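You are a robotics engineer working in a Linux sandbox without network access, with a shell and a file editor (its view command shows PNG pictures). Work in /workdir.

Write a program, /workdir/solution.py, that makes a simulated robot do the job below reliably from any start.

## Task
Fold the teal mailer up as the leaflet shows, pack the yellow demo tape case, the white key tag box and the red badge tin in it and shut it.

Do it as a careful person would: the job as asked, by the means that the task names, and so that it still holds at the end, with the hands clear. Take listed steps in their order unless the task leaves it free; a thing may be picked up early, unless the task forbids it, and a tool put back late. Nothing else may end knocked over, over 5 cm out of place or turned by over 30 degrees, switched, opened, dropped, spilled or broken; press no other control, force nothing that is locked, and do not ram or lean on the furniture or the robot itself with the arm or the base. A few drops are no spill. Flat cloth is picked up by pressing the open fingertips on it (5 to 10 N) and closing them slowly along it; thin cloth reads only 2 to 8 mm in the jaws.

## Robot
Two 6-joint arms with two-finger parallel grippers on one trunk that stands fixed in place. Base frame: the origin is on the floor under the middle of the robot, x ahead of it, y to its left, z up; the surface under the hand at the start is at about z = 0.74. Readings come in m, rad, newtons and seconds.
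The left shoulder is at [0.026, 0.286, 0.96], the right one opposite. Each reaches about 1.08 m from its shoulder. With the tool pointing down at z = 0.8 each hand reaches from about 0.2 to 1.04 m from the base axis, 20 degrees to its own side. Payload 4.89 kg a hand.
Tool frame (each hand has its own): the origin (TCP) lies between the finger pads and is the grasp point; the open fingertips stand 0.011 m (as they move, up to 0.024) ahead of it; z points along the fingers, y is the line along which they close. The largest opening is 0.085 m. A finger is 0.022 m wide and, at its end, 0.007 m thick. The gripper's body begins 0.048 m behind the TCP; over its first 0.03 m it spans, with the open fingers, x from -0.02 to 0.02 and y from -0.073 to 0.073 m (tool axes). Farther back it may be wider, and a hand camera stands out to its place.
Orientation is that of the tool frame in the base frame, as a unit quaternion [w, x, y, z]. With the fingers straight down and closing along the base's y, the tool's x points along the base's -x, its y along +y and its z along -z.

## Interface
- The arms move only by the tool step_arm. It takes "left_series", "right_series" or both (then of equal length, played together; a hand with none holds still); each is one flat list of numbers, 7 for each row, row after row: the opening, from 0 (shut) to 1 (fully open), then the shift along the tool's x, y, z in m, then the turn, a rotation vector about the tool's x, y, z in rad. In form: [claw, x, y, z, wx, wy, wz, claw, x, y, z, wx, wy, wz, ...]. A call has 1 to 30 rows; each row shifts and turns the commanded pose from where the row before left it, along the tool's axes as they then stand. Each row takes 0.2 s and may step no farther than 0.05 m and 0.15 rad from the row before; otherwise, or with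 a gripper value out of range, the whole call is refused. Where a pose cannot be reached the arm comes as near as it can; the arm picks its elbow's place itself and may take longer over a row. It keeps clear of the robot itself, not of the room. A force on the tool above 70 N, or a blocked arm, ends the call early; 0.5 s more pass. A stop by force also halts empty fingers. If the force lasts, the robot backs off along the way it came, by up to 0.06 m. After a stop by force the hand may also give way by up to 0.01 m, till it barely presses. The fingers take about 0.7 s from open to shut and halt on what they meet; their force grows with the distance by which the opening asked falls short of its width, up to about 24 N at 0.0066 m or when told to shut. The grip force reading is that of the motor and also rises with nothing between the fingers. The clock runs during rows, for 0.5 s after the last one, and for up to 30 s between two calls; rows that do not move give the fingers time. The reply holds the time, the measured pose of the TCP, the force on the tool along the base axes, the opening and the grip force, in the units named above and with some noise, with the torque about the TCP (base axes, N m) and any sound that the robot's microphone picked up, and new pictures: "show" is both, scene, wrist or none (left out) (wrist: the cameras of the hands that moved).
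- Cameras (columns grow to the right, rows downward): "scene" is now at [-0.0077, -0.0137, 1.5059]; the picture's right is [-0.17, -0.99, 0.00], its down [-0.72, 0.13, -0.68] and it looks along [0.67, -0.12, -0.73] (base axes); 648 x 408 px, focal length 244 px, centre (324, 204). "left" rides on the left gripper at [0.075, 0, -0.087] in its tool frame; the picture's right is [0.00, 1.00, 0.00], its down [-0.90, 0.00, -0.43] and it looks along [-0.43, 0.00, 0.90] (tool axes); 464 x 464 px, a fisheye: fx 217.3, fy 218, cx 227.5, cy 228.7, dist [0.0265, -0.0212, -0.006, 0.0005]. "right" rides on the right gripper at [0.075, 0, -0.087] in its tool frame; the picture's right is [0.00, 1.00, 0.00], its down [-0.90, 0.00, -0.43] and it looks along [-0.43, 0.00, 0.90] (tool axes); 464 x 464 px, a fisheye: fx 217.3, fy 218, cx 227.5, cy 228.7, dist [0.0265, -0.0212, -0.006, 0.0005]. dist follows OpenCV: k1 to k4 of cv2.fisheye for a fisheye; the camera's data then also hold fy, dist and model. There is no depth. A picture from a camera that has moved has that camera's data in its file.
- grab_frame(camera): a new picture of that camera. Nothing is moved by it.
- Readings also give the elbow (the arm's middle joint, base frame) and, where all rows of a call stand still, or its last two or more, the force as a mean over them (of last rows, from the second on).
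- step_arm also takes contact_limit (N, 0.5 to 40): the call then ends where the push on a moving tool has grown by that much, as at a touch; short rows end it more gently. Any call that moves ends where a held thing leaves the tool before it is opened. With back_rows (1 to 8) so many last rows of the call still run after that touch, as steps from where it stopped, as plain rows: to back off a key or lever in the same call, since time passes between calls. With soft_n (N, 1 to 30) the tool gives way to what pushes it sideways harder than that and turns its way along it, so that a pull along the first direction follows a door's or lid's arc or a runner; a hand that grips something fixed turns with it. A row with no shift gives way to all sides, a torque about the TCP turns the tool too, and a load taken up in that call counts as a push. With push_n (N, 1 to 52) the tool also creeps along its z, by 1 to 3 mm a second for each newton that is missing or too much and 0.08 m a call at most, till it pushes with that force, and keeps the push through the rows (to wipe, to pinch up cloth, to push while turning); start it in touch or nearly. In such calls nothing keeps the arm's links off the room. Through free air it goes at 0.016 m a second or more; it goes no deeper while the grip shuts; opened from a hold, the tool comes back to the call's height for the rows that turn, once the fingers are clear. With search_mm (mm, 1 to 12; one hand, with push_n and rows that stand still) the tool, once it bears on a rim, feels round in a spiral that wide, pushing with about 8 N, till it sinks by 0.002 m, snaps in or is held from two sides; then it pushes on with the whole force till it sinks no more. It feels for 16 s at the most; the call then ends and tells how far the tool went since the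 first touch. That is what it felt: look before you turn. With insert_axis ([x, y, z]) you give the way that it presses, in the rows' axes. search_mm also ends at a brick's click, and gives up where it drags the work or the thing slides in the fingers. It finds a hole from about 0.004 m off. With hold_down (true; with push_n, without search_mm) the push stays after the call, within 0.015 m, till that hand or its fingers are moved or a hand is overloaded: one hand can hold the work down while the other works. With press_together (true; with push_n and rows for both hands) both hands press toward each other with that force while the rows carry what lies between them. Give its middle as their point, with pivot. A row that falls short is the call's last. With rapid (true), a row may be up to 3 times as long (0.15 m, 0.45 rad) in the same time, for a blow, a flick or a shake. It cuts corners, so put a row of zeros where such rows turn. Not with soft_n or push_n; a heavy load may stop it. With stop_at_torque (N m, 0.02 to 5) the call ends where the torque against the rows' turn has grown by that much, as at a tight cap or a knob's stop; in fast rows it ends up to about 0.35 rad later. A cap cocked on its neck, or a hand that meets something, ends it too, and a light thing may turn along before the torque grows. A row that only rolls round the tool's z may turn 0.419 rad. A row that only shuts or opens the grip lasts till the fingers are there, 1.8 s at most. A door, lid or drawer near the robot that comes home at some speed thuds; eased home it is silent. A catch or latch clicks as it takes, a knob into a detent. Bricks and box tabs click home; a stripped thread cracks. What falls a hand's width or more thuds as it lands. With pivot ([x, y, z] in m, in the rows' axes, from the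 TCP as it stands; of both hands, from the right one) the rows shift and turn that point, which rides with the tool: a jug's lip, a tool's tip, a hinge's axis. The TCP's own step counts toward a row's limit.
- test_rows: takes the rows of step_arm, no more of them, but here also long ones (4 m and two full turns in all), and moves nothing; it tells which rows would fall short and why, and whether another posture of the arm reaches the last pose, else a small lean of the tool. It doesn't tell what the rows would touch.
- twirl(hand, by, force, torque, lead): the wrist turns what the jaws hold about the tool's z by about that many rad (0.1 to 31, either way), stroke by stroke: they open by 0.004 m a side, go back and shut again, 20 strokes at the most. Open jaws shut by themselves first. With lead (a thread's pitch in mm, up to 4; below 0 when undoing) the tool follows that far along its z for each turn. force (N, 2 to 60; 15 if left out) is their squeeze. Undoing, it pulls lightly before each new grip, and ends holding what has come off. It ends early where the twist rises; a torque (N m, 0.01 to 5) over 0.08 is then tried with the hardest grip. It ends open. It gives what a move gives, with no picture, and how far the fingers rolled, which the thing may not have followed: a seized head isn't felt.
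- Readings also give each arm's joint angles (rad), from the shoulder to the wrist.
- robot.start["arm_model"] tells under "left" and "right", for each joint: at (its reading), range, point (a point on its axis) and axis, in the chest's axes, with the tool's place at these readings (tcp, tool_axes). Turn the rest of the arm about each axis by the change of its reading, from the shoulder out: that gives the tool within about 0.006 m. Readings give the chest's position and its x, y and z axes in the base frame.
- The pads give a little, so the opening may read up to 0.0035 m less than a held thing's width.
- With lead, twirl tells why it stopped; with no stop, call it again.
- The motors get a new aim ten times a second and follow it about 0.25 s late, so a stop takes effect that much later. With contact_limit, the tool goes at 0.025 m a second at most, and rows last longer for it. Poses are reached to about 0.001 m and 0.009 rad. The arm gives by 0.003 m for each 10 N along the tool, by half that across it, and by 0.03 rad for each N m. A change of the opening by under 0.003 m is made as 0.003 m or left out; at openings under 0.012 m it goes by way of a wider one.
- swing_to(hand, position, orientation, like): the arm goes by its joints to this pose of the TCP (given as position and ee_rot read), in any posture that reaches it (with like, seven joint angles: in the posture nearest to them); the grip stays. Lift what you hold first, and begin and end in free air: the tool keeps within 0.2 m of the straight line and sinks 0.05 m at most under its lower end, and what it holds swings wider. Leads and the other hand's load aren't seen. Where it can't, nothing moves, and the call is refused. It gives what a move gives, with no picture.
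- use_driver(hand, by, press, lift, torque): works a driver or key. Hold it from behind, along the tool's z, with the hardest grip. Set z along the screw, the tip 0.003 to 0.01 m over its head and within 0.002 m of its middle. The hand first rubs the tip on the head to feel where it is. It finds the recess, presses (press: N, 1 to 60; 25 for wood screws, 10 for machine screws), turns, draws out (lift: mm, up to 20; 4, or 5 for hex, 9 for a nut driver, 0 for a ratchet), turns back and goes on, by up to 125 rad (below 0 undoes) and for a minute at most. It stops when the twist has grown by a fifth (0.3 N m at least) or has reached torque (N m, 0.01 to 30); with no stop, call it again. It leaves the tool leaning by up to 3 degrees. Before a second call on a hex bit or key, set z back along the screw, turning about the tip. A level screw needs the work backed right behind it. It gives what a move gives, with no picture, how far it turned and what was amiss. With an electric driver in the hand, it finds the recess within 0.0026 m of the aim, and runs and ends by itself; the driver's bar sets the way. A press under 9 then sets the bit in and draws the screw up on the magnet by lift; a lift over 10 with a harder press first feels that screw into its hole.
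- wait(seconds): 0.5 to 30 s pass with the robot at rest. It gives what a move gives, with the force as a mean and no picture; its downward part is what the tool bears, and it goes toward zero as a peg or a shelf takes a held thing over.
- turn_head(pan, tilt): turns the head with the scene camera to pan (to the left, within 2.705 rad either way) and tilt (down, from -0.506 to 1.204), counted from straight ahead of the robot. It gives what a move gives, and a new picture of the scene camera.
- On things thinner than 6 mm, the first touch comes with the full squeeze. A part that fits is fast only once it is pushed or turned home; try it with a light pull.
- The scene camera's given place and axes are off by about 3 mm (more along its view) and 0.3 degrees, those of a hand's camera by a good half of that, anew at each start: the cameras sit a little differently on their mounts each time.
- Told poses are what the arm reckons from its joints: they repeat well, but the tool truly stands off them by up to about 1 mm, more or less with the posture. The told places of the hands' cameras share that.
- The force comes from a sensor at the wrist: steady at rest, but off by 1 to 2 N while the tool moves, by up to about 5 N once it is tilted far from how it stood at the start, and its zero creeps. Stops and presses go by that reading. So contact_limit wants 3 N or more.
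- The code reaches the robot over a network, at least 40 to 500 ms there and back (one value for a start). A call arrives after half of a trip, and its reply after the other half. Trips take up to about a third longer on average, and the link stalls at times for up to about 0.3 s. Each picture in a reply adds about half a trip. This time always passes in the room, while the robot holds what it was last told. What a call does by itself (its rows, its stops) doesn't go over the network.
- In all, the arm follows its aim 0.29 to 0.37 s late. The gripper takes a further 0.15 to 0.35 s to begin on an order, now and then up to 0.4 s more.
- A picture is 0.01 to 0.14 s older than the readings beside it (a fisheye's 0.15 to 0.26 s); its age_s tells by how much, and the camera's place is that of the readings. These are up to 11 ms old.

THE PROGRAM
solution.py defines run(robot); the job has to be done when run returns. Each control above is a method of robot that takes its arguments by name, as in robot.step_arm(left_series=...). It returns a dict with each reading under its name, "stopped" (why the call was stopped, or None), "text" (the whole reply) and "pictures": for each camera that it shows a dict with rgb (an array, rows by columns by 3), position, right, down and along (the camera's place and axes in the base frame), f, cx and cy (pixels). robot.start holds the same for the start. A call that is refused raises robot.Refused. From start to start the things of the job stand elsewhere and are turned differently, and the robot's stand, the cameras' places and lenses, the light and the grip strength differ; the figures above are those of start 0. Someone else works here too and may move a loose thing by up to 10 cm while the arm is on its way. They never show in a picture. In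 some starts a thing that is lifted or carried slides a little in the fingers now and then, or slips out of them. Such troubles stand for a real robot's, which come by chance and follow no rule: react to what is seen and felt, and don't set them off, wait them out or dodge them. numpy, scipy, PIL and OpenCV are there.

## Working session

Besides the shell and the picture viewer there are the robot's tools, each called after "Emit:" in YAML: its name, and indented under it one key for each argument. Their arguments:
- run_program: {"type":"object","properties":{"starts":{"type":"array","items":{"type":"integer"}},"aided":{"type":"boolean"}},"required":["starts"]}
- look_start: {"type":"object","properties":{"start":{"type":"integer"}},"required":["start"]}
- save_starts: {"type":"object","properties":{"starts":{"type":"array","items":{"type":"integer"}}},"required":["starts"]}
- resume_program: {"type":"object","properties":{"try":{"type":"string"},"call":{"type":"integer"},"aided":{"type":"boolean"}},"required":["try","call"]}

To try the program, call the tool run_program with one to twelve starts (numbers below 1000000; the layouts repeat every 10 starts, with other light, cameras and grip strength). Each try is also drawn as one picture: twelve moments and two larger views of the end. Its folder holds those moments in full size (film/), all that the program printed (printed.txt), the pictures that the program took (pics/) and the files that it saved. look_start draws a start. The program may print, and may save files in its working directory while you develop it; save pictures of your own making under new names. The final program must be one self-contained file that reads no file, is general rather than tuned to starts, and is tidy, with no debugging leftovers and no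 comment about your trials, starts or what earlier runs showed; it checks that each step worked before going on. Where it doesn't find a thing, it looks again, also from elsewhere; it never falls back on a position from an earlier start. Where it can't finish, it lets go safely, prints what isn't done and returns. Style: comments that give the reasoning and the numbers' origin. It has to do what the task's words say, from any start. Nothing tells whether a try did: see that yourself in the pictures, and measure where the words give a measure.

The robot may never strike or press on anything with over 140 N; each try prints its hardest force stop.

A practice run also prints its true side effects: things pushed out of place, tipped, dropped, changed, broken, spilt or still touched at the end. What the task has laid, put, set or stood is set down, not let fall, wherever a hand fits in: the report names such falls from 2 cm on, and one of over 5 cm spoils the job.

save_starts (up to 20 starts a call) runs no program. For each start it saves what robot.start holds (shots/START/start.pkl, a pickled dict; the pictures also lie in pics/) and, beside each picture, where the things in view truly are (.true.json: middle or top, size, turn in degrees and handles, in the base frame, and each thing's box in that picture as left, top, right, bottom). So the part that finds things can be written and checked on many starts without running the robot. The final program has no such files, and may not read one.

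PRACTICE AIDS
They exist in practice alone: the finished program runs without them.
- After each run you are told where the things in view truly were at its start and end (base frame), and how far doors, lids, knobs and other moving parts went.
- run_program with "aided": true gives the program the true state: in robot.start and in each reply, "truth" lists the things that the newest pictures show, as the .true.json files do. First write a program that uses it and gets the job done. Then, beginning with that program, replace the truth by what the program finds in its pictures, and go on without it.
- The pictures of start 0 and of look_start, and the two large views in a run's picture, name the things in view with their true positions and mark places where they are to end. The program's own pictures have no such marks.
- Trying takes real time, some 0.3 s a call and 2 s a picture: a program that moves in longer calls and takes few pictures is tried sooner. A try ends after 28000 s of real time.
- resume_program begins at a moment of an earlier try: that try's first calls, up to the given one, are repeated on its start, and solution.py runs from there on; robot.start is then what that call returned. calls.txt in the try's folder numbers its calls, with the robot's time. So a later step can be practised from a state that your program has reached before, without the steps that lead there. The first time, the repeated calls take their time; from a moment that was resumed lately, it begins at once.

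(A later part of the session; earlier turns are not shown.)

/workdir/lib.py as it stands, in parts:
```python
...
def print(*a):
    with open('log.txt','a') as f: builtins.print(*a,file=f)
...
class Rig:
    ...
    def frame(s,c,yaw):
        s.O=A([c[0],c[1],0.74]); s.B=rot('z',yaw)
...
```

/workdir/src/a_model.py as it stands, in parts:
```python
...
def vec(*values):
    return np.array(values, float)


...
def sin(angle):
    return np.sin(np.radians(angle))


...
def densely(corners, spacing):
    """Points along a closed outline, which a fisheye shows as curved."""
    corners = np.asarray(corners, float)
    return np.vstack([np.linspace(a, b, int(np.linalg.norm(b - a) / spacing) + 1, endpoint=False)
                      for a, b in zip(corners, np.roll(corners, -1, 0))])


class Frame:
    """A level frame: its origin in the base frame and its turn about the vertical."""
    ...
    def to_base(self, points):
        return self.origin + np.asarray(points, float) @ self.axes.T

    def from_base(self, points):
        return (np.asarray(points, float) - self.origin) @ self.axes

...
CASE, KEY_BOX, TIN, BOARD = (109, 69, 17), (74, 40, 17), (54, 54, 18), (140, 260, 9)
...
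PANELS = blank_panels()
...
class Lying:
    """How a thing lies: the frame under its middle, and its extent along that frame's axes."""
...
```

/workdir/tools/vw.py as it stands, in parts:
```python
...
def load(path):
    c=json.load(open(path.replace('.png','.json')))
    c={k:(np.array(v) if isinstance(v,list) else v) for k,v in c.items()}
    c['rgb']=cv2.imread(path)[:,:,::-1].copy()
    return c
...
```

```bash
cd /workdir && ls runs | tail -12; cat runs/033_start0/log.txt | cut -c1-170 | head -220
```

```text
029_start3
030_start3
031_start3
032_start3
033_start0
033_start4
033_start8
034_start8
035_start8
036_start8
037_start8
038_start8
#1 l [-162.1   78.5  109.4] F [-1.2 -0.7 -0.8] | r [162.1  79.  110.1] F [0.1 0.3 0.1] 
table 0.42102581882281953 -0.11658713412816724
#6 l [-138.4   21.3    0.9] F [-0.9  0.2 -0.8] | r [163.2 -48.5   0.3] F [0.5 1.7 2.8] 
#7 l [-158.6   76.6  111. ] F [-0.4 -0.7 -0.9] | r [159.2  76.5 109.8] F [-0.1  0.3 -0.5] 
   #8  box [-4. -0.  2.] yaw -90.0 tilt 0
#9 l [ -20.3 -115.7   14.9] F [-1.7 -0.5 -0.5] | r [109.4 279.9  17.5] F [-0.5 -0.7  1.7] 
#10 l [ -20.  -114.8  -16. ] F [-0.8 -1.4  0.4] 
#11 r [ 44.7 279.5  17.5] F [ 0.7 -0.   2. ] 
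#12 l [ -20.  -115.    15.1] F [-1.  -0.5 -0.7] 
#13 l [ 9.9 -4.9 46.6] F [-1.4 -1.5 -0.7] 
#16 hold left [ 9.8 -4.4  8.6] [-9.  -4.5 31.6] 
#18 r [ 35.1 -40.9 192.5] F [-1.   0.5  1.6] 
   #19  Bwall 114, Fwall -2, lid 7, flap 2, box [-3. -3.  1.] yaw -88.0 tilt 0
#20 r [ 50.3 206.5 156.7] F [-0.4 -0.6  1.8] 
#21 release left [10.2 -4.6 11.7] [-1.5 -0.8 -1.5] 
#22 l [-192.    -2.5   45.9] F [-0.3  0.   1. ] 
#25 hold left [-190.1   -2.3    5.5] [-4.5 -8.8 38.8] 
#26 r [-19.2  36.5  64.9] F [0.2 1.3 2. ] 
#27 r [-24.1  18.8  35.4] F [-1.7  2.9 28.6] 
   #28  Bwall 144, Fwall -2, LBear -14, Lin 1, Ltop -1, lid 1, RBear -14, box [-3. -4.  1.] yaw -88.0 tilt 0
#29 r [-23.9  16.3  30.7] F [-0.6 -0.2 16.5] 
   #30  Bwall 150, Fwall -2, LBear -35, Lin 1, Ltop -1, lid 1, RBear -35, box [-3. -4.  1.] yaw -88.0 tilt 0
   drift right [ 1.9 -1.4 -0.9]
#32 r [221.9 128.6 139.1] F [-0.7 -0.2  0.9] 
   #33  Bwall 88, LBear -16, Lin 1, Ltop -1, RBear -16, box [-3. -4.  2.] yaw -88.0 tilt 0
#34 release left [-190.4   -2.     9.7] [-0.8 -0.4  0.8] 
#35 l [ -35.2 -160.8   39.7] F [-2.  -0.4 -0.4] | r [241.   -6.1  98.9] F [0.1 0.4 0.5] 
#36 r [91.7 -0.7 48.7] F [ 0.3 -0.2  0.3] 
#39 hold right [60.   1.   3.9] [-1.9 -4.5 29.6] 
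#40 l [ -35.6 -128.5  -23.7] F [-2.6 -6.1 -1.5] 
#41 l [-27.8 -62.2  56.2] F [-1.2 -3.6 -0.9] 
   #42  Bwall 88, Fwall 99, lid 1, RBear -16, box [-2. -1.  1.] yaw -89.0 tilt 0
#43 l [ -35.4 -117.7   26.8] F [-0.8 -1.2 -0.3] 
#44 release right [58.8  1.3 14.4] [1.2 0.1 0.5] 
#45 r [190.5  -3.8  30.9] F [ 0.3 -0.1  0.2] 
#48 hold right [190.2  -3.4   3.7] [-4.  -5.4 37.8] 
   #49  Bwall 87, Fwall 50, Ltop -1, RBear -16, Rin 1, Rtop -1, box [-2. -1.  2.] yaw -89.0 tilt 0
#50 l [-30.2 -72.1  55.6] F [-2.1 -3.2  0.2] 
#51 l [-22.5 -21.3  34.1] F [-2.8 -2.8 20. ] 
   #52  Bwall 87, Fwall 144, LBear -16, LFear -13, lid 1, RBear -16, RFear -13, Rin 1, Rtop -1, box [-1.  2.  1.] yaw -90.0 tilt 0
#53 l [-22.2 -22.   29.6] F [-0.8 -0.7 12.2] 
   #54  Bwall 87, Fwall 148, LBear -16, LFear -26, lid 1, RBear -16, RFear -26, Rin 1, Rtop -1, box [-1.  2.  1.] yaw -90.0 tilt 0
#55 l [ -60.7 -115.2  119.4] F [-0.6 -1.5  0.2] 
   #58  Fwall 87, LFear -11, lid 1, RBear -16, RFear -11, Rin 1, Rtop -1, box [-1.  3.  2.] yaw -90.0 tilt 0
#59 release right [190.   -3.5  11.7] [-0.  -0.2  0.5] 
#60 r [220.3 -20.4 140.1] F [ 0.4  0.1 -0.3] 
#61 l [-33.4 -59.9  45.2] F [-0.9 -0.6  1.4] gap 42.7 
#62 l [-33.8 -58.7  45.4] F [-0.4 -0.9  1.5] gap 2.8 
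   #65  Bwall 86, Fwall 90, LBear -16, LFear -11, Ltop -1, lid 1, RFear -11, Rin 1, Rtop -1, box [-1.  0.  2.] yaw -90.0 tilt 0
#66 r [ 115.5 -103.1   22. ] F [ 0.8 -0.3  0.8] 
#67 r [119.2 -32.3  11.6] F [ 1.4 -1.   0.9] 
#68 r [ 58.1 -25.5  11.7] F [0.5 1.3 1.4] 
#69 r [150.1 -14.7  51. ] F [-0.1 -0.6  1.3] 
   #72  Bwall 81, Fwall 90, LBear -16, LFear -11, lid 1, RBear -16, RFear 86, Rin 1, Rtop -1, box [0. 0. 2.] yaw -90.0 tilt 0
#73 r [115.2 104.7  19.6] F [-0.  -0.1  1.7] 
#74 r [119.3  34.9  14.8] F [1.4 0.5 1.2] 
#75 r [57.8 27.5 13.9] F [ 1.8 -1.4  0.6] 
#76 r [150.2  14.7  50.8] F [-0.3 -0.7  0.9] 
   #79  Bwall 81, Fwall 90, LBear -16, LFear -11, lid 1, RBear 86, RFear 86, Rin 1, Rtop -1, box [0. 0. 2.] yaw -90.0 tilt 0
#80 r [215.4   0.2 111.7] F [-0.1 -0.1  1. ] 
#81 l [-32.9 -59.4  46.4] F [-0.5 -0.2  1. ] gap 33.9 
#82 l [-221.7  -19.9  138.3] F [ 0.3 -0.9  1.4] gap 33.9 
#83 r [ 32.8 -59.9  46.7] F [ 0.1 -0.2  0.8] gap 42.3 
#84 r [ 32.5 -59.   47. ] F [-0.  -0.3  0. ] gap 2.8 
   #87  Bwall 80, Fwall 89, LFear -11, Lin 1, lid 1, RBear 86, RFear 86, Rtop -1, box [0. 1. 2.] yaw -90.0 tilt 0
#88 l [-115.9 -103.8   20.7] F [-0.4 -0.7  2.7] 
#89 l [-119.6  -32.2   10.9] F [-1.4 -0.9  2.5] 
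#90 l [-58.4 -25.6  10.8] F [0.4 0.6 2.4] 
#91 l [-151.   -14.8   49.7] F [-0.7 -0.4  2.5] 
   #94  Bwall 80, Fwall 90, LBear -16, LFear 87, Lin 1, Ltop -1, RBear 86, RFear 86, box [0. 0. 2.] yaw -90.0 tilt 0
#95 l [-116.1  104.4   18.4] F [ 0.2 -0.4  2.3] 
#96 l [-119.4   34.7   13.9] F [-0.8  0.1  3.1] 
#97 l [-58.6  27.4  12.5] F [-1.4 -1.1  3. ] 
#98 l [-150.7   14.5   49.7] F [ 0.2 -0.9  2. ] 
   #101  Bwall 80, Fwall 90, LBear 86, LFear 87, Lin 1, Ltop -1, RBear 86, RFear 86, box [0. 0. 2.] yaw -90.0 tilt 0
#102 l [-216.2    0.2  109.9] F [-0.4 -0.2  2.3] 
#103 r [ 32.9 -79.9  46.8] F [0.3 0.1 0.4] gap 2.8 
   #106  Bwall 80, Fwall 89, LFear 87, Lin 1, Ltop -1, lid 1, RBear 86, RFear 86, Rtop -1, box [0. 0. 2.] yaw -90.0 tilt 0
#107 l [-121.1  150.2  140. ] F [-0.4 -0.8  2.2] 
#108 l [-121.2  100.   140.2] F [ 0.2 -0.6  2.6] 
#109 l [-120.9   58.7  140.2] F [0.1 0.5 3.3] 
   #112  Bwall 92, Fwall 90, LBear 86, LFear 87, Lwing 4, lid 2, RBear 86, RFear 86, flap 1, box [0. 0. 2.] yaw -90.0 tilt 0
#113 l [-120.7   79.9  139.4] F [ 0.1 -1.1  2.7] 
#114 l [-221.     0.4  139.3] F [-0.3  0.   2.2] 
   #117  Bwall 86, Fwall 90, LBear 86, LFear 87, Lin 1, Lwing 2, lid 1, RBear 86, RFear 86, Rtop -1, box [0. 0. 2.] yaw -90.0 tilt 0
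#118 l [-230.5  -52.   -23.9] F [-0.2 -0.4  3.2] 
#119 l [-100.6   -0.6  129. ] F [-1.4 -0.4  3.1] 
#120 l [-52.8  -0.6 111.9] F [-2.2  0.7  3.4] 
#121 l [-79.1  -0.5  91.6] F [-0.1 -0.5  4.5] gap 68.9 
#122 l [-66.3  -0.4  63. ] F [-0.8  0.1  2.3] gap 68.9 
#123 l [-69.1  -0.3  38.4] F [-0.4  1.   1.4] gap 56.7 
   #124  Bwall 85, Lin 34, Lout 90, Ltop 93, box [0. 0. 2.] yaw -90.0 tilt 0
#125 l [-80.5  -0.1  15.2] F [ 1.6 -1.4  0.5] gap 33.3 
   #126  Bwall 85, Lin 63, Lout 90, Ltop 95, box [0. 0. 2.] yaw -90.0 tilt 0
#128 l [-90.3  -0.2  19.3] F [0.4 0.4 0.2] gap 13.6 
#129 l [-90.1  -0.3  19.4] F [ 1.8 -0.4 -0.2] gap 9.1 heard: click, click
   #130  Bwall 87, Lin 100, Lout 90, Ltop 80, box [0. 0. 2.] yaw -90.0 tilt 0
#131 l [-90.2  -0.2  18.9] F [-0.3 -0.2  0.2] gap 40.3 
   #132  Bwall 88, Lin 99, Lout 90, Ltop 80, box [0. 0. 2.] yaw -90.0 tilt 0
#133 l [-90.5   0.1  92.2] F [-0.5 -0.1 -0.2] gap 40.3 
#134 l [-89.1  -0.2  87.5] F [ 0.4 -0.  -0.2] 
#135 l [-88.3   0.1  74.7] F [-0.1 -1.   1.2] stopped in row 9 (left hand): the force on the tool changed by as much as was asked; the commanded pose now lies on the row'
#136 hold left [-87.3   0.3  73.4] [-1.3 -4.5 19.6] 
   #137  Bwall 88, Lin 91, Lout 90, Ltop 88, box [ 1. -0.  1.] yaw -90.0 tilt 0
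#138 release left [-88.4   0.3  84.5] [-0.2  0.3  0. ] 
#139 l [-88.8   0.1 110.9] F [ 0.1 -0.7  0.1] 
   #140  Lin 91, Lout 90, Ltop 88, box [ 1. -0.  2.] yaw -90.0 tilt 0
#141 l [-220.2  -20.2  141.2] F [-0.1 -0.4  1.2] 
#142 r [ 33.1 -59.8  47.5] F [ 0.2 -0.3  0. ] gap 33.9 
   drift right [-0.2 -0.3  2.8]
#143 r [219.8 -20.3 142.8] F [ 0.2 -0.6  0.1] gap 33.9 
#144 l [-33.4 -60.1  46.1] F [-0.1 -0.2  1.5] gap 42.3 
#145 l [-33.1 -58.9  46.3] F [-0.1  0.3  1.6] gap 2.8 
   #148  Bwall 88, Fwall 90, LBear 90, LFear 90, Lin 91, Lwing 1, Lout 90, Ltop 88, RBear 86, RFear 86, Rin 1, Rtop -1, box [ 1. -0.  2.] yaw -90.0 tilt 0
#149 r [230.5 -52.1 -21.8] F [ 0.2 -0.3  1.3] 
#150 r [ 99.5  -0.8 130.5] F [ 1.5 -1.   1.3] 
#151 r [ 51.6  -0.1 113.1] F [ 2.1 -0.6  1.7] 
#152 r [78.5 -0.4 91.9] F [ 0.7 -0.6  2.6] gap 68.3 
#153 r [65.8 -0.2 63.5] F [ 1.2 -1.   1.3] gap 68.3 
#154 r [68.4  0.2 39.6] F [ 0.6 -0.3  2.3] gap 56.3 
   #155  Bwall 88, Rin 25, Rout 90, Rtop 100, box [0. 0. 2.] yaw -90.0 tilt 0
#156 r [80.4  0.3 16.1] F [-1.1 -0.5  1.2] gap 32.5 
   #157  Bwall 88, Rin 59, Rout 90, Rtop 100, box [0. 0. 2.] yaw -90.0 tilt 0
#158 r [89.3 -0.2 20.4] F [-4.2 -1.   0.4] gap 15.0 
#159 r [90.4  0.3 20. ] F [2.4 0.5 0. ] gap 9.1 
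   #160  Bwall 88, Rin 110, Rout 90, Rtop 70, box [0. 0. 2.] yaw -90.0 tilt 1
#161 r [90.1  0.1 20.7] F [ 0.3 -0.6  0.1] gap 40.3 
   #162  Bwall 88, Rin 101, Rout 90, Rtop 78, box [ 1. -0.  3.] yaw -90.0 tilt 1
#163 r [89.2 -0.4 93.8] F [ 0.4 -1.1 -0.5] gap 40.3 
#164 r [87.9  0.  89.3] F [ 0.6 -0.5  0.3] 
#165 r [88.  -0.3 75.1] F [ 0.1 -0.1  0.2] heard: click, click ; stopped in row 9 (right hand): the force on the tool changed by as much as was asked; the commanded pose 
#166 hold right [87.8 -0.1 73.4] [ 0.2 -5.4 20.1] 
   #167  Bwall 89, Rin 89, Rout 90, Rtop 92, box [-0. -1.  1.] yaw -90.0 tilt 0
#168 release right [87.7 -0.4 87.6] [ 0.2 -0.3 -0.9] 
#169 r [ 89.9   0.4 110. ] F [ 0.2 -0.2 -0.8] 
   #170  Bwall 89, Rin 89, Rout 90, Rtop 91, box [0. 0. 2.] yaw -90.0 tilt 0
#171 r [260.3 -20.3 160.3] F [ 0.2 -0.3  0.1] 
#172 l [-140.4   57.2   46.9] F [ 0.2 -0.4  1. ] gap 2.8 
   #174  box [-0.  0.  2.] yaw -90.0 tilt 0
#175 l [-34.8 -58.9  46.8] F [-0.  -0.5  1.3] gap 33.9 
#176 l [-54.1 -59.  114.1] F [0.  0.2 0.5] gap 33.9 
   drift left [1.5 0.9 4.6]
#177 l [-246.6  155.9  111.7] F [-0.1 -0.4  1.6] gap 40.9 
   drift left [0.8 1.3 4.1]
#178 l [-233.2  156.3   62.1] F [-0.6 -0.7  1.1] gap 40.9 
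   drift left [0.4 1.5 3.5]
#179 l [-233.6  156.5   61.5] F [-0.3 -0.7  0.4] gap 17.1 
   drift left [0.3 1.5 3.5]
#180 l [-233.8  156.5   61.7] F [-0.5 -0.1  0.7] gap 16.8 
   drift left [1.5 1.5 3.8]
#181 l [-232.6  156.5  103. ] F [0.  0.1 0.2] gap 16.8 
   #183  box [0. 0. 1.] yaw -90.0 tilt 0
    yellow demo tape case [-233.  156.   85.] 0 tilt 1
#184 l [  1.3 -27.4 152.9] F [-0.2 -0.1  0.8] gap 16.8 
   #186  box [0. 0. 1.] yaw -90.0 tilt 0
    yellow demo tape case [  1. -27. 134.] 0 tilt 1
#187 l [ -1.2 -27.1  60.2] F [-0.  -0.3  0.7] gap 16.8 
#188 l [ -0.8 -26.9  55.7] F [-0.3  0.4  1.9] gap 16.8 stopped in row 4 (left hand): the force on the tool changed by as much as was asked; the commanded pose now lies on
#189 l [ -0.8 -26.9  55.5] F [-0.3  0.1  1.5] gap 26.2 
#190 l [-20.7 -27.1 123.5] F [-0.7 -0.1  0.9] gap 26.2 
   #192  box [0. 0. 1.] yaw -90.0 tilt 0
    yellow demo tape case [ -2. -28.  37.] 0 tilt 0
#193 l [-257.8  -42.7  107.3] F [ 0.3 -0.1  0. ] gap 85.1 
#194 l [-269.9  -36.8   12.6] F [-0.2 -1.6 -0.7] gap 85.1 
#195 l [-269.4  -36.5   12.7] F [-0.4 -0.4 -0.5] gap 74.5 
#196 l [-270.5  -36.     4.2] F [-0.3 -0.9  0.8] gap 73.1 
#197 l [-270.5  -36.7   44.8] F [-0.2 -0.8 -1.3] gap 72.8 
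   #199  box [0. 0. 1.] yaw -90.0 tilt 0
    white key tag box [-270.  -37.   58.] 63 tilt 0
#200 l [ 0.3 11.  98.4] F [-1.  -0.3  0. ] gap 72.8 
   #202  box [0. 0. 1.] yaw -90.0 tilt 0
    white key tag box [  0.  10. 111.] 0 tilt 0
#203 l [ 0.4 23.7  6.7] F [-0.1 -0.7  0.2] gap 72.8 
#204 l [ 0.8 23.5 -1.7] F [-1.  -0.1  0. ] gap 72.8 stopped in row 6 (left hand): the force on the tool changed by as much as was asked; the commanded pose now lies on th
#205 l [ 0.8 22.4  7.2] F [ 0.1 -1.2  0. ] gap 82.9 
#206 l [  0.6   8.5 103.8] F [-0.7 -0.4 -0.3] gap 82.9 
   #208  box [0. 2. 1.] yaw -90.0 tilt 0
    white key tag box [ 1. 24. 11.] 0 tilt 0
#209 l [-233.6   62.7  107.7] F [-0.2 -0.9 -0.2] gap 78.0 
#210 l [-233.4   75.6   13.2] F [-0.7  0.  -0.1] gap 78.0 
#211 l [-233.9   75.6   12.7] F [-0.5  0.3 -0.4] gap 54.2 
#212 l [-233.8   76.     9. ] F [-0.5  0.1 -0.1] gap 54.2 
#213 l [-233.7   76.6   50.3] F [-0.9  0.1 -0.7] gap 54.2 
   #215  box [0. 2. 1.] yaw -90.0 tilt 0
    red badge tin [-234.   76.   59.] 0 tilt 0
#216 l [ -0.1  10.5 119.5] F [-1.3 -0.6 -0.7] gap 54.2 
   #218  box [0. 2. 1.] yaw -90.0 tilt 0
    red badge tin [  0.  10. 128.] 0 tilt 0
#219 l [-0.1 23.2 28.1] F [-0.3  0.   0.4] gap 54.2 
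#220 l [-0.  23.5 20.4] F [-0.6  0.4  0.9] gap 54.2 stopped in row 6 (left hand): the force on the tool changed by as much as was asked; the commanded pose now lies on th
#221 l [-0.1 22.5 24.5] F [-0.8 -0.5  0.3] gap 62.6 
#222 l [  0.6   9.4 121. ] F [-0.6  0.2 -0.1] gap 62.6 
   #224  box [0. 2. 1.] yaw -90.0 tilt 0
    red badge tin [ 0. 22. 29.] 0 tilt 0
#225 l [-199.3  -20.7  170.2] F [-0.4  0.4 -0.2] 
#226 r [ 89.4 -42.5  98.5] F [ 1.6 -0.8 -0.2] gap 28.0 
#227 r [ 89.6 -30.   50.3] F [0.7 0.1 0.3] gap 28.0 
#228 r [ 89.7 -30.   49.8] F [1.1 0.2 0.8] gap 9.5 
   #229  box [-1.  2.  2.] yaw -90.0 tilt 0
#230 l [-124.8   82.5  118.7] F [-0.  -0.9  3. ] 
#231 l [-124.9   48.6  111.6] F [-1.5  1.4  2.9] 
   #232  Lwing 20, lid 7, box [-1.  0.  2.] yaw -89.0 tilt 0
#233 l [-43.8  28.7 113. ] F [-1.1 -1.8  1.7] 
   #234  Lwing 150, lid -2, box [-1.  2.  2.] yaw -90.0 tilt 0
#235 l [-218.8  -20.9  150.6] F [ 0.2 -0.6  2.4] 
   #237  Lwing 88, lid -1, box [-1.  2.  1.] yaw -90.0 tilt 0
#238 r [ 89.7 -29.9  50. ] F [ 1.  -0.   0.1] gap 25.5 
#239 r [220.3 -49.4 149.9] F [ 0.9 -0.1 -0.6] gap 25.5 
#240 l [-89.4 -43.8  98.3] F [-0.5 -0.4  0. ] gap 28.0 
#241 l [-89.1 -31.5  49.8] F [-0.9 -0.6 -0.3] gap 28.0 
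#242 l [-89.1 -31.6  49.5] F [-0.5 -0.7 -0.1] gap 9.5 
   #243  box [1. 2. 1.] yaw -90.0 tilt 0
#244 r [125.2  84.4 119.2] F [ 0.6 -0.5  1.7] 
#245 r [125.9  48.9 112. ] F [1.  1.1 2.9] 
   #246  lid 7, Rwing 18, box [1. 1. 2.] yaw -91.0 tilt 0
#247 r [ 43.9  29.3 113.8] F [ 1.2 -2.1  1. ] 
   #248  lid -2, Rwing 150, box [0. 3. 2.] yaw -89.0 tilt 0
#249 r [219.7 -19.8 149.5] F [ 0.1 -0.7  1.4] 
   #251  lid -1, Rwing 88, box [1. 3. 2.] yaw -90.0 tilt 0
#252 r [ 41.   59.1 293. ] F [ 0.6 -0.1  0.3] gap 38.1 
```

```bash
cd /workdir && tail -n +221 runs/033_start0/log.txt | cut -c1-170; sed -n 1,12p runs/033_start0/calls.txt | cut -c1-200; grep -n "stopped" runs/033_start4/log.txt | cut -c1-260; cat tools/vw.py | head -60; python3 -c "
import pickle;s=pickle.load(open('shots/0/start.pkl','rb'));print(s.keys());print(s['text'][:1500]);print(s['arm_model']['left'])"
```

```text
#253 r [ 40.   59.  229.7] F [ 0.4 -0.5  0.2] gap 38.1 
#254 r [ 39.7  59.2 229.4] F [ 0.4 -0.   0.1] gap 2.8 
   #255  lid 1, flap -1, box [1. 2. 2.] yaw -90.0 tilt 0
#256 r [ 40.1  17.3 195. ] F [ 2.1 -1.5  4.1] gap 3.2 
   #257  lid 2, flap 78
#258 r [ 39.9  32.1 219.6] F [ 1.  -0.2  2.7] gap 3.2 
#259 r [ 40.   32.5 219.2] F [ 1.7 -0.3  0.2] gap 30.1 
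#260 r [ 40.   -4.4 262.6] F [ 2.1 -0.  -0.2] gap 30.1 
   #261  lid 1, flap 40, box [1. 3. 2.] yaw -90.0 tilt 0
#262 l [-88.9 -31.2  49.7] F [-1.3 -0.7  0. ] gap 25.5 
#263 l [-219.2  -50.8  150.1] F [-0.8 -0.6 -0.4] gap 25.5 
#264 r [ -0.6  55.6 251.3] F [ 0.8 -0.5  0.1] gap 38.8 
#265 r [ -0.1  28.6 189.7] F [ 0.9 -1.   3.5] gap 60.5 
   #267  Lwing 87, lid 8, Rwing 88, flap 78, box [1. 3. 1.] yaw -90.0 tilt 0
#268 r [ -0.5  23.5 162.1] F [ 0.9 -0.3  3.2] gap 44.8 
   #270  Lwing 87, lid 9, Rwing 88, flap 112, box [1. 3. 1.] yaw -90.0 tilt 0
#271 r [ -0.3  -0.5 140.8] F [0.3 0.8 4.2] gap 48.3 
   #273  Lwing 87, lid 27, Rwing 88, flap 111, box [1. 3. 1.] yaw -90.0 tilt 0
#274 r [ -0.4 -18.8 113.1] F [ 0.5 -1.2  4.9] gap 50.8 
   #276  Lwing 88, lid 48, Rwing 88, flap 111, box [1. 3. 1.] yaw -90.0 tilt 0
#277 r [ -0.3 -23.9  94.1] F [ 1.5 -0.7  3.7] gap 54.9 
   #279  Lwing 89, lid 60, Rwing 89, flap 109, box [1. 3. 1.] yaw -90.0 tilt 0
#280 r [ -0.2 -34.   89.2] F [2.1 2.6 4.2] gap 79.4 
   #282  Lwing 89, lid 58, Rwing 89, flap 106, box [1. 3. 1.] yaw -90.0 tilt 0
#283 r [ -0.5 -35.4  69.2] F [ 0.8 -1.5  2.8] gap 79.1 
   #285  Lwing 89, lid 86, Rwing 89, flap 94, box [1. 3. 1.] yaw -90.0 tilt 0
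#286 r [ -0.  -35.1 138.7] F [ 1.1  0.1 -0.6] gap 78.4 
   #288  Lwing 89, lid 86, Rwing 89, flap 94, box [1. 3. 1.] yaw -90.0 tilt 0
#289 r [ -0.  -39.6  90.2] F [ 0.1 -0.9  0.8] 
#290 r [ -0.2 -39.4  75.6] F [0.5 0.2 1.7] stopped in row 11 (right hand): the force on the tool changed by as much as was asked; the commanded pose now lies on the row's
   #292  Lwing 89, lid 89, Rwing 89, flap 90
   #294  Lwing 89, lid 89, Rwing 89, flap 90
#295 r [ -0.  -39.7  84.3] F [ 0.5 -0.4 -0.1] 
#296 r [  0.1 -39.6 169.1] F [ 0.4 -0.7  0. ] 
   #298  Lwing 89, lid 89, Rwing 89, flap 90
   #300  Lwing 89, lid 89, Rwing 89, flap 90
1 2.3 s step_arm
2 3.6 s step_arm
3 5.8 s step_arm
4 7.1 s step_arm
5 9.4 s step_arm
6 15.9 s step_arm
7 17.4 s step_arm
8 17.5 s grab_frame
9 21.6 s step_arm
10 24.3 s step_arm
11 26.2 s step_arm
12 28.3 s step_arm
106:#141 l [-88.2   0.3  74.6] F [-0.7  0.4  1.5] stopped in row 9 (left hand): the force on the tool changed by as much as was asked; the commanded pose now lies on the row's line, as far along as th
135:#171 r [86.7  0.9 75.3] F [-0.3 -0.5  0.7] heard: click, click ; stopped in row 9 (right hand): the force on the tool changed by as much as was asked; the commanded pose now lies on the row's l
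160:#194 l [ -1.6 -27.1  54.4] F [1.6 0.3 2.7] gap 16.8 stopped in row 5 (left hand): the force on the tool changed by as much as was asked; the commanded pose now lies on the row's line, as far along as th
172:#206 l [-158.9    5.1  101.9] F [ 0.2 -0.1  1. ] gap 28.1 heard: thud ; stopped in row 7 (left hand): the held thing left the tool; the commanded pose is now the measured one
175:#209 l [-42.4  24.6  64.7] F [0.9 0.4 1.6] stops so far: 1, the hardest at 77 N ; stopped in row 14 (left hand): the force on the tool passed its limit at 77 N (the readings are from after the 
176:#210 l [-30.4  24.8  44.7] F [0.4 0.6 1.3] stops so far: 1, the hardest at 77 N ; stopped in row 15 (left hand): the force on the tool changed by as much as was asked; the commanded pose now li
191:#225 l [ 5.  23.5 47.8] F [ 1.9 -2.  10.1] gap 80.0 stops so far: 1, the hardest at 77 N ; stopped in row 8 (left hand): the held thing left the tool; the commanded pose is now the measured one
192:#226 l [ 5.1 23.8 49.9] F [ 1.1 -1.7 11.3] gap 78.9 stops so far: 1, the hardest at 77 N ; stopped in row 5 (left hand): the force on the tool changed by as much as was asked; the commanded pose now lie
194:#228 l [ 4.1 16.7 93. ] F [0.4 0.2 0.4] gap 63.7 stops so far: 1, the hardest at 77 N ; stopped in row 4 (left hand): the held thing left the tool; the commanded pose is now the measured one
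import numpy as np, cv2, json, sys
def load(path):
    c=json.load(open(path.replace('.png','.json')))
    c={k:(np.array(v) if isinstance(v,list) else v) for k,v in c.items()}
    c['rgb']=cv2.imread(path)[:,:,::-1].copy()
    return c
def project(c,P):
    d=P-c['position']
    x,y,z=d@c['right'],d@c['down'],d@c['along']
    if c.get('model')=='fisheye':
        r=np.hypot(x,y); th=np.arctan2(r,z); k=c['dist']
        td=th*(1+k[0]*th**2+k[1]*th**4+k[2]*th**6+k[3]*th**8)
        s=td/np.maximum(r,1e-9)
        return np.stack([c['cx']+c['f']*s*x,c['cy']+c['fy']*s*y],-1)
    return np.stack([c['cx']+c['f']*x/z,c['cy']+c['f']*y/z],-1)
def plane(c,O,U,V,ur,vr,res):
    u=np.arange(ur[0],ur[1],res);v=np.arange(vr[1],vr[0],-res)
    P=O+u[None,:,None]*U+v[:,None,None]*V
    px=project(c,P).astype(np.float32)
    return cv2.remap(c['rgb'],px[...,0],px[...,1],cv2.INTER_CUBIC)
def pin(c,fov=90,n=900,d=None):
    a=c['along'] if d is None else d/np.linalg.norm(d)
    r=c['right']-a*(a@c['right']); r/=np.linalg.norm(r); dn=np.cross(a,r)
    t=np.tan(np.radians(fov/2))
    return plane(c,c['position']+a,r,-dn,(-t,t),(-t,t),2*t/n)
def save(p,im): cv2.imwrite(p,np.ascontiguousarray(im[:,:,::-1]))
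dict_keys(['stopped', 'text', 'clock', 'left_position', 'left_ee_rot', 'left_contact_force', 'left_torque', 'left_finger_gap', 'left_grip_force', 'left_joint angles', 'left_elbow', 'right_position', 'right_ee_rot', 'right_contact_force', 'right_torque', 'right_finger_gap', 'right_grip_force', 'right_joint angles', 'right_elbow', 'chest position', 'chest axes', 'head pan, tilt', 'pictures', 'arm_model'])
clock: 0.0
left_position: [0.6078, 0.1402, 1.0253]
left_ee_rot: [0.0, 0.0, 1.0, 0.0]
left_contact_force: [0.0, 0.0, 0.0]
left_torque: [0.0, 0.0, 0.0]
left_finger_gap: 0.0851
left_grip_force: 0.1
left_joint angles: [0.253, 0.29, 0.0, 1.539, 1.829, 1.571, 0.253]
left_elbow: [0.1761, 0.3831, 1.3672]
right_position: [0.6369, -0.3492, 1.0728]
right_ee_rot: [0.0, 0.0, 1.0, 0.0]
right_contact_force: [0.0, 0.0, 0.0]
right_torque: [0.0, 0.0, 0.0]
right_finger_gap: 0.0851
right_grip_force: 0.0
right_joint angles: [-0.11, 0.187, 0.0, 1.546, 1.731, 1.571, -0.11]
right_elbow: [0.139, -0.4221, 1.378]
chest position: [-0.0, -0.0001, 0.96]
chest axes: [[1.0, 0.0, 0.0], [0.0, 1.0, 0.0], [0.0, 0.0, 1.0]]
head pan, tilt: [-0.173, 0.824]
{'at': [0.25255, 0.28938, 0.0, 1.5399, 1.82945, 1.57062, 0.25272], 'range': [[-2.96706, 2.96706], [-1.65806, 1.95477], [0.0, 0.0], [0.03491, 2.86234], [-1.15192, 4.76475], [-2.96706, 2.96706], [-3.05433, 3.05433]], 'point': [[0.06, 0.42, 0.0], [0.0255, 0.2864, 0.0], [0.0255, 0.2864, 0.0], [0.1757, 0.3829, 0.4073], [0.5426, 0.2882, 0.3071], [0.5109, 0.1652, 0.3071], [0.6077, 0.1402, 0.2071]], 'axis': [[0.0, 0.0, -1.0], [0.2499, 0.9683, 0.0], [0.0, 0.0, 0.0], [0.2499, 0.9683, 0.0], [-0.2499, -0.9683, 0.0], [0.9683, -0.2499, 0.0001], [0.0, 0.0002, 1.0]], 'slides': [False, False, False, False, False, False, False], 'tcp': [0.6077, 0.1402, 0.0651], 'tool_axes': [[-1.0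, -0.0001, 0.0], [-0.0001, 1.0, -0.0002], [0.0, -0.0002, -1.0]]}
```

View /workdir/start0/pics/000_scene.png

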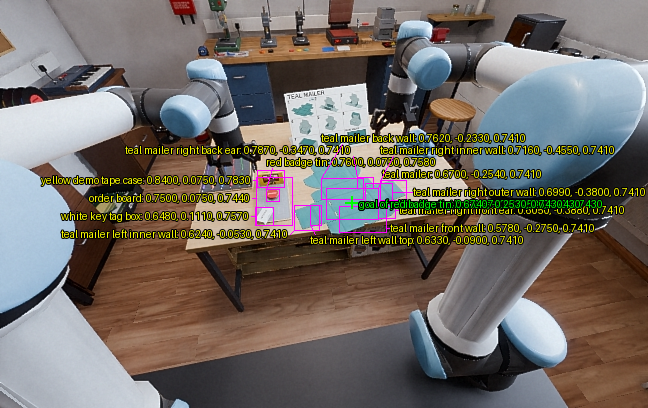

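```bash
cd /workdir && cat > t6.py <<'EOF'
import json
exec(open('src/a_model.py').read())
def dist(l,P):
    q=np.abs(l.frame.from_base(P)[:,:2])-vec(*l.size[:2])/2
    return (np.linalg.norm(np.maximum(q,0),axis=1)+np.minimum(q.max(1),0)).min()
O=np.vstack([densely([(u,v,0) for u,v in p[3]],8) for p in PANELS.values()])
for s in range(10):
  T={}
  for k in (s,s+10):
   for cn in ('scene','left','right'):
    for t in json.load(open(f'shots/{k}/pics/000_{cn}.true.json'))['things']: T.setdefault(t['name'],t)
  m=T['teal mailer']; c=1000*vec(*T['order board']['centre']) if 'order board' in T else 1000*(vec(*T['red badge tin']['centre'])-[0.01,0,0])
  k=T['white key tag box']
  obs=[Lying(Frame(c[0],c[1],740,-90),BOARD),Lying(Frame(*(1000*vec(*k['centre'])),k['yaw']),KEY_BOX)]
  a=vec(*(1000*vec(*m['centre'][:2])),m['yaw']); b=vec(c[0]-200+38,c[1]-344,-90)
  def way(py,k0,k1):
    return [Frame(a[0]+(b[0]-a[0])*t,a[1]+(b[1]-a[1])*t-py*np.sin(np.pi*t),740,a[2]+(b[2]-a[2])*np.clip((t-k0)/(k1-k0),0,1)) for t in np.linspace(0,1,25)]
  cl=lambda w:min(dist(o,f.to_base(O)) for o in obs for f in w)
  xm=lambda w:max(f.to_base(O)[:,0].max() for f in w)-(c[0]-200)
  f0=way(0,0,1)[0]; L=f0.to_base((-162,79,0))
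  print(s,a.round(),b.round(),'far %.0f'%(np.hypot(L[0]-60,L[1]-420)-935),'start %.0f'%cl([f0]),[round(cl(way(p,0,0.77))) for p in (0,15,30,45)],'xmax',round(xm([f0])),round(xm(way(0,0,0.77))), 'case yaw',T['yellow demo tape case']['yaw'],'key',k['yaw'])
print([ (n,t['centre'],t.get('size')) for n,t in T.items() if 'mailer' not in n])
EOF
python3 t6.py; for r in 036 037 038; do echo $r; cut -c1-150 runs/${r}_start8/log.txt; done
```

```text
0 [ 670. -254.  -77.] [ 588. -269.  -90.] far -116 start 11 [11, 11, 11, 11] xmax 436 436 case yaw -90.0 key -27.0
1 [ 788. -257. -115.] [ 638. -269.  -90.] far 100 start 20 [3, 17, 18, 18] xmax 495 495 case yaw -90.0 key 59.0
2 [ 652. -195. -114.] [ 488. -219.  -90.] far -51 start 7 [7, 7, 7, 7] xmax 510 510 case yaw -90.0 key 178.0
3 [ 672. -256. -108.] [ 481. -223.  -90.] far -17 start 60 [32, 32, 32, 32] xmax 543 543 case yaw -89.0 key -14.0
4 [ 774. -175. -131.] [ 638. -219.  -90.] far 89 start 12 [-5, 7, 12, 12] xmax 452 452 case yaw -90.0 key -114.0
5 [ 738. -207.  -96.] [ 638. -219.  -90.] far -28 start 16 [16, 16, 16, 16] xmax 453 453 case yaw -90.0 key 85.0
6 [ 582. -121.  -76.] [ 488. -119.  -90.] far -267 start 28 [28, 28, 28, 28] xmax 447 447 case yaw -90.0 key -73.0
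7 [ 726. -141. -103.] [ 638. -169.  -90.] far -49 start -2 [-2, -2, -2, -2] xmax 442 442 case yaw -90.0 key 101.0
8 [ 663.  -54. -106.] [538. -69. -90.] far -135 start 11 [11, 11, 11, 11] xmax 478 478 case yaw -90.0 key -57.0
9 [ 707. -200.  -78.] [ 623. -223.  -90.] far -113 start -6 [-6, -6, -6, -6] xmax 438 438 case yaw -89.0 key 152.0
[('yellow demo tape case', [0.875, 0.123, 0.783], [0.109, 0.017, 0.069]), ('white key tag box', [0.69, 0.075, 0.757], [0.074, 0.04, 0.017]), ('red badge tin', [0.795, 0.121, 0.758], [0.054, 0.054, 0.018]), ('order board', [0.785, 0.121, 0.744], [0.14, 0.26, 0.009])]
036
   #3  Fwall 90, LBear 90, LFear 90, Lin 109, Lwing 1, Lout 90, Ltop 69, RBear 86, RFear 87, box [520. -62. 742.] yaw -90.0 tilt 0
#4 l [-88.6   9.9  87.8] F [ 0.   0.4 -0.1] 
#5 l [-88.8  10.   75.6] F [-0.4 -0.2  1.9] stopped in row 9 (left hand): the force on the tool changed by as much as was asked; the commanded pose no
#6 hold left [-88.2  10.   74.8] [-2.  -2.8 13.1] 
   #8  Bwall 84, Fwall 90, Lin 109, Lout 90, Ltop 70, box [0. 0. 2.] yaw -90.0 tilt 0
#9 r [ 33.1 -59.7  47.8] F [0.  0.1 0.2] gap 34.0 
#10 r [220.4 -20.1 140.8] F [ 0.5  0.5 -0.1] gap 34.0 
   #12  Bwall 84, Fwall 89, Lin 109, Lout 90, Ltop 70, box [0. 0. 1.] yaw -90.0 tilt 0
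#13 r [120.9 150.3 139.9] F [ 0.2  1.1 -0.2] 
#14 r [119.9  99.9 140.4] F [ 0.7  1.2 -0.5] 
#15 r [119.9  58.8 140.2] F [ 0.9  2.8 -1.7] 
   #18  Bwall 88, Fwall 89, LBear 90, LFear 90, Lin 109, Lwing 1, Lout 90, Ltop 69, RBear 86, Rwing 7, box [-1. -5.  2.] yaw -94.0 tilt 0
#19 r [120.1  79.8 140.2] F [-0.3  0.8 -0.1] 
#20 r [220.3   0.6 140.4] F [-0.5  1.6 -0.5] 
   #23  Bwall 88, Fwall 89, LBear 90, LFear 90, Lin 109, Lwing 1, Lout 90, Ltop 70, Rin 1, Rwing 1, flap 1, box [-1. -5.  1.] yaw -94.0 tilt 0
   #25  Bwall 88, Fwall 89, Lin 109, Lout 90, Ltop 70, box [-1. -5.  1.] yaw -94.0 tilt 0
#26 hold left [-88.4  10.9  75. ] [-2.2 -1.9 19.5] 
   #28  Bwall 88, Fwall 89, Lin 108, Lout 90, Ltop 70, box [-1. -5.  1.] yaw -94.0 tilt 0
#29 release left [-89.1  10.3  88.9] [-0.5  0.2 -0.4] 
#30 l [-88.7  -0.3 109.1] F [-0.4  0.1 -0.3] 
   #32  Bwall 88, Fwall 89, Lin 109, Lout 90, Ltop 70, box [-1. -5.  1.] yaw -94.0 tilt 0
037
   #3  Bwall 84, Fwall 91, LBear 90, LFear 90, Lin 110, Lwing 1, Lout 90, Ltop 70, RBear 86, RFear 87, box [520. -62. 743.] yaw -90.0 tilt 1
#4 l [-89.7   0.3  17.1] F [-4.   0.5 -0.4] gap 9.2 
   #6  Bwall 84, Fwall 90, Lin 110, Lout 90, Ltop 70, box [ 1. -0.  2.] yaw -90.0 tilt 0
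#7 l [-89.6   0.1  16.7] F [-2.7  1.9  2. ] gap 9.2 
   #9  Bwall 84, Fwall 90, Lin 110, Lout 90, Ltop 70, box [ 1. -1.  2.] yaw -90.0 tilt 0
#10 l [-89.3   0.4  16.7] F [-5.1 -0.9  6.9] gap 9.2 
   #12  Bwall 84, Fwall 90, Lin 110, Lout 90, Ltop 70, box [ 1. -1.  2.] yaw -90.0 tilt 0
#13 r [ 33.1 -59.7  48.2] F [0.  0.8 0.2] gap 34.0 
#14 r [219.7 -19.8 140.2] F [ 0.2  0.3 -0.7] gap 34.0 
   #16  Bwall 84, Fwall 90, Lin 110, Lout 90, Ltop 70, box [ 2. -0.  2.] yaw -90.0 tilt 0
#17 r [118.7 149.9 140.5] F [0.8 1.2 0.2] 
#18 r [119.7 100.3 140.9] F [ 0.4  1.5 -0.3] 
#19 r [119.3  58.7 140.5] F [ 1.8  3.7 -0.2] 
   #22  Bwall 89, Fwall 90, LBear 90, LFear 90, Lin 110, Lout 90, Ltop 70, lid 3, RBear 86, Rwing 9, flap 1, box [ 2. -1.  2.] yaw -91.0 tilt 0
#23 r [119.4  79.6 140.7] F [-0.  -0.1 -0.8] 
#24 r [219.4   0.3 139.8] F [-0.6  1.4 -1.1] 
   #27  Bwall 89, Fwall 90, LBear 90, LFear 90, Lin 110, Lout 90, Ltop 70, lid 2, Rin 1, Rwing 2, box [ 2. -1.  2.] yaw -90.0 tilt 0
   #29  Bwall 89, Fwall 90, Lin 110, Lout 90, Ltop 70, box [ 2. -1.  2.] yaw -90.0 tilt 0
#30 l [-88.4   0.5  16.8] F [-3.2 -2.7 11.4] gap 9.2 
   #32  Bwall 89, Fwall 90, Lin 110, Lout 90, Ltop 70, box [ 2. -0.  1.] yaw -90.0 tilt 0
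#33 l [-88.4   0.5  16.8] F [-1.3 -0.8 15.4] gap 9.2 
   #35  Bwall 89, Fwall 90, Lin 110, Lout 90, Ltop 70, box [ 2. -0.  1.] yaw -90.0 tilt 0
#36 l [-89.1  -0.2  19.8] F [-1.5  0.2  0.1] gap 40.3 
   #38  Bwall 89, Fwall 90, Lin 108, Lout 90, Ltop 72, box [ 2. -1.  1.] yaw -90.0 tilt 0
038
   #3  Bwall 89, Fwall 90, LFear 90, Lin 108, Lout 90, Ltop 72, lid 1, RFear 87, Rin 1, Rwing 2, box [519. -64. 741.] yaw -90.0 tilt 0
#4 l [-90.   -0.   91.5] F [-0.6  0.2 -0.1] gap 40.3 
   #6  Bwall 89, Fwall 90, Lin 108, Lout 90, Ltop 72, box [0. 0. 1.] yaw -90.0 tilt 0
#7 l [-88.7   0.1  88. ] F [-0.6  0.6 -0.1] 
#8 l [-88.9  -0.1  74.7] F [0.4 0.4 0.5] heard: click, click ; stopped in row 9 (left hand): the force on the tool changed by as much as was asked; th
#9 hold left [-87.2  -0.2  73.2] [-0.4 -3.3 19.9] 
   #11  Bwall 89, Fwall 90, Lin 94, Lout 90, Ltop 87, box [0. 0. 1.] yaw -90.0 tilt 0
#12 release left [-88.1  -0.1  86.7] [ 0.2 -0.2  0.2] 
   #14  Bwall 89, Fwall 90, Lin 94, Lout 90, Ltop 86, box [0. 1. 1.] yaw -90.0 tilt 0
```

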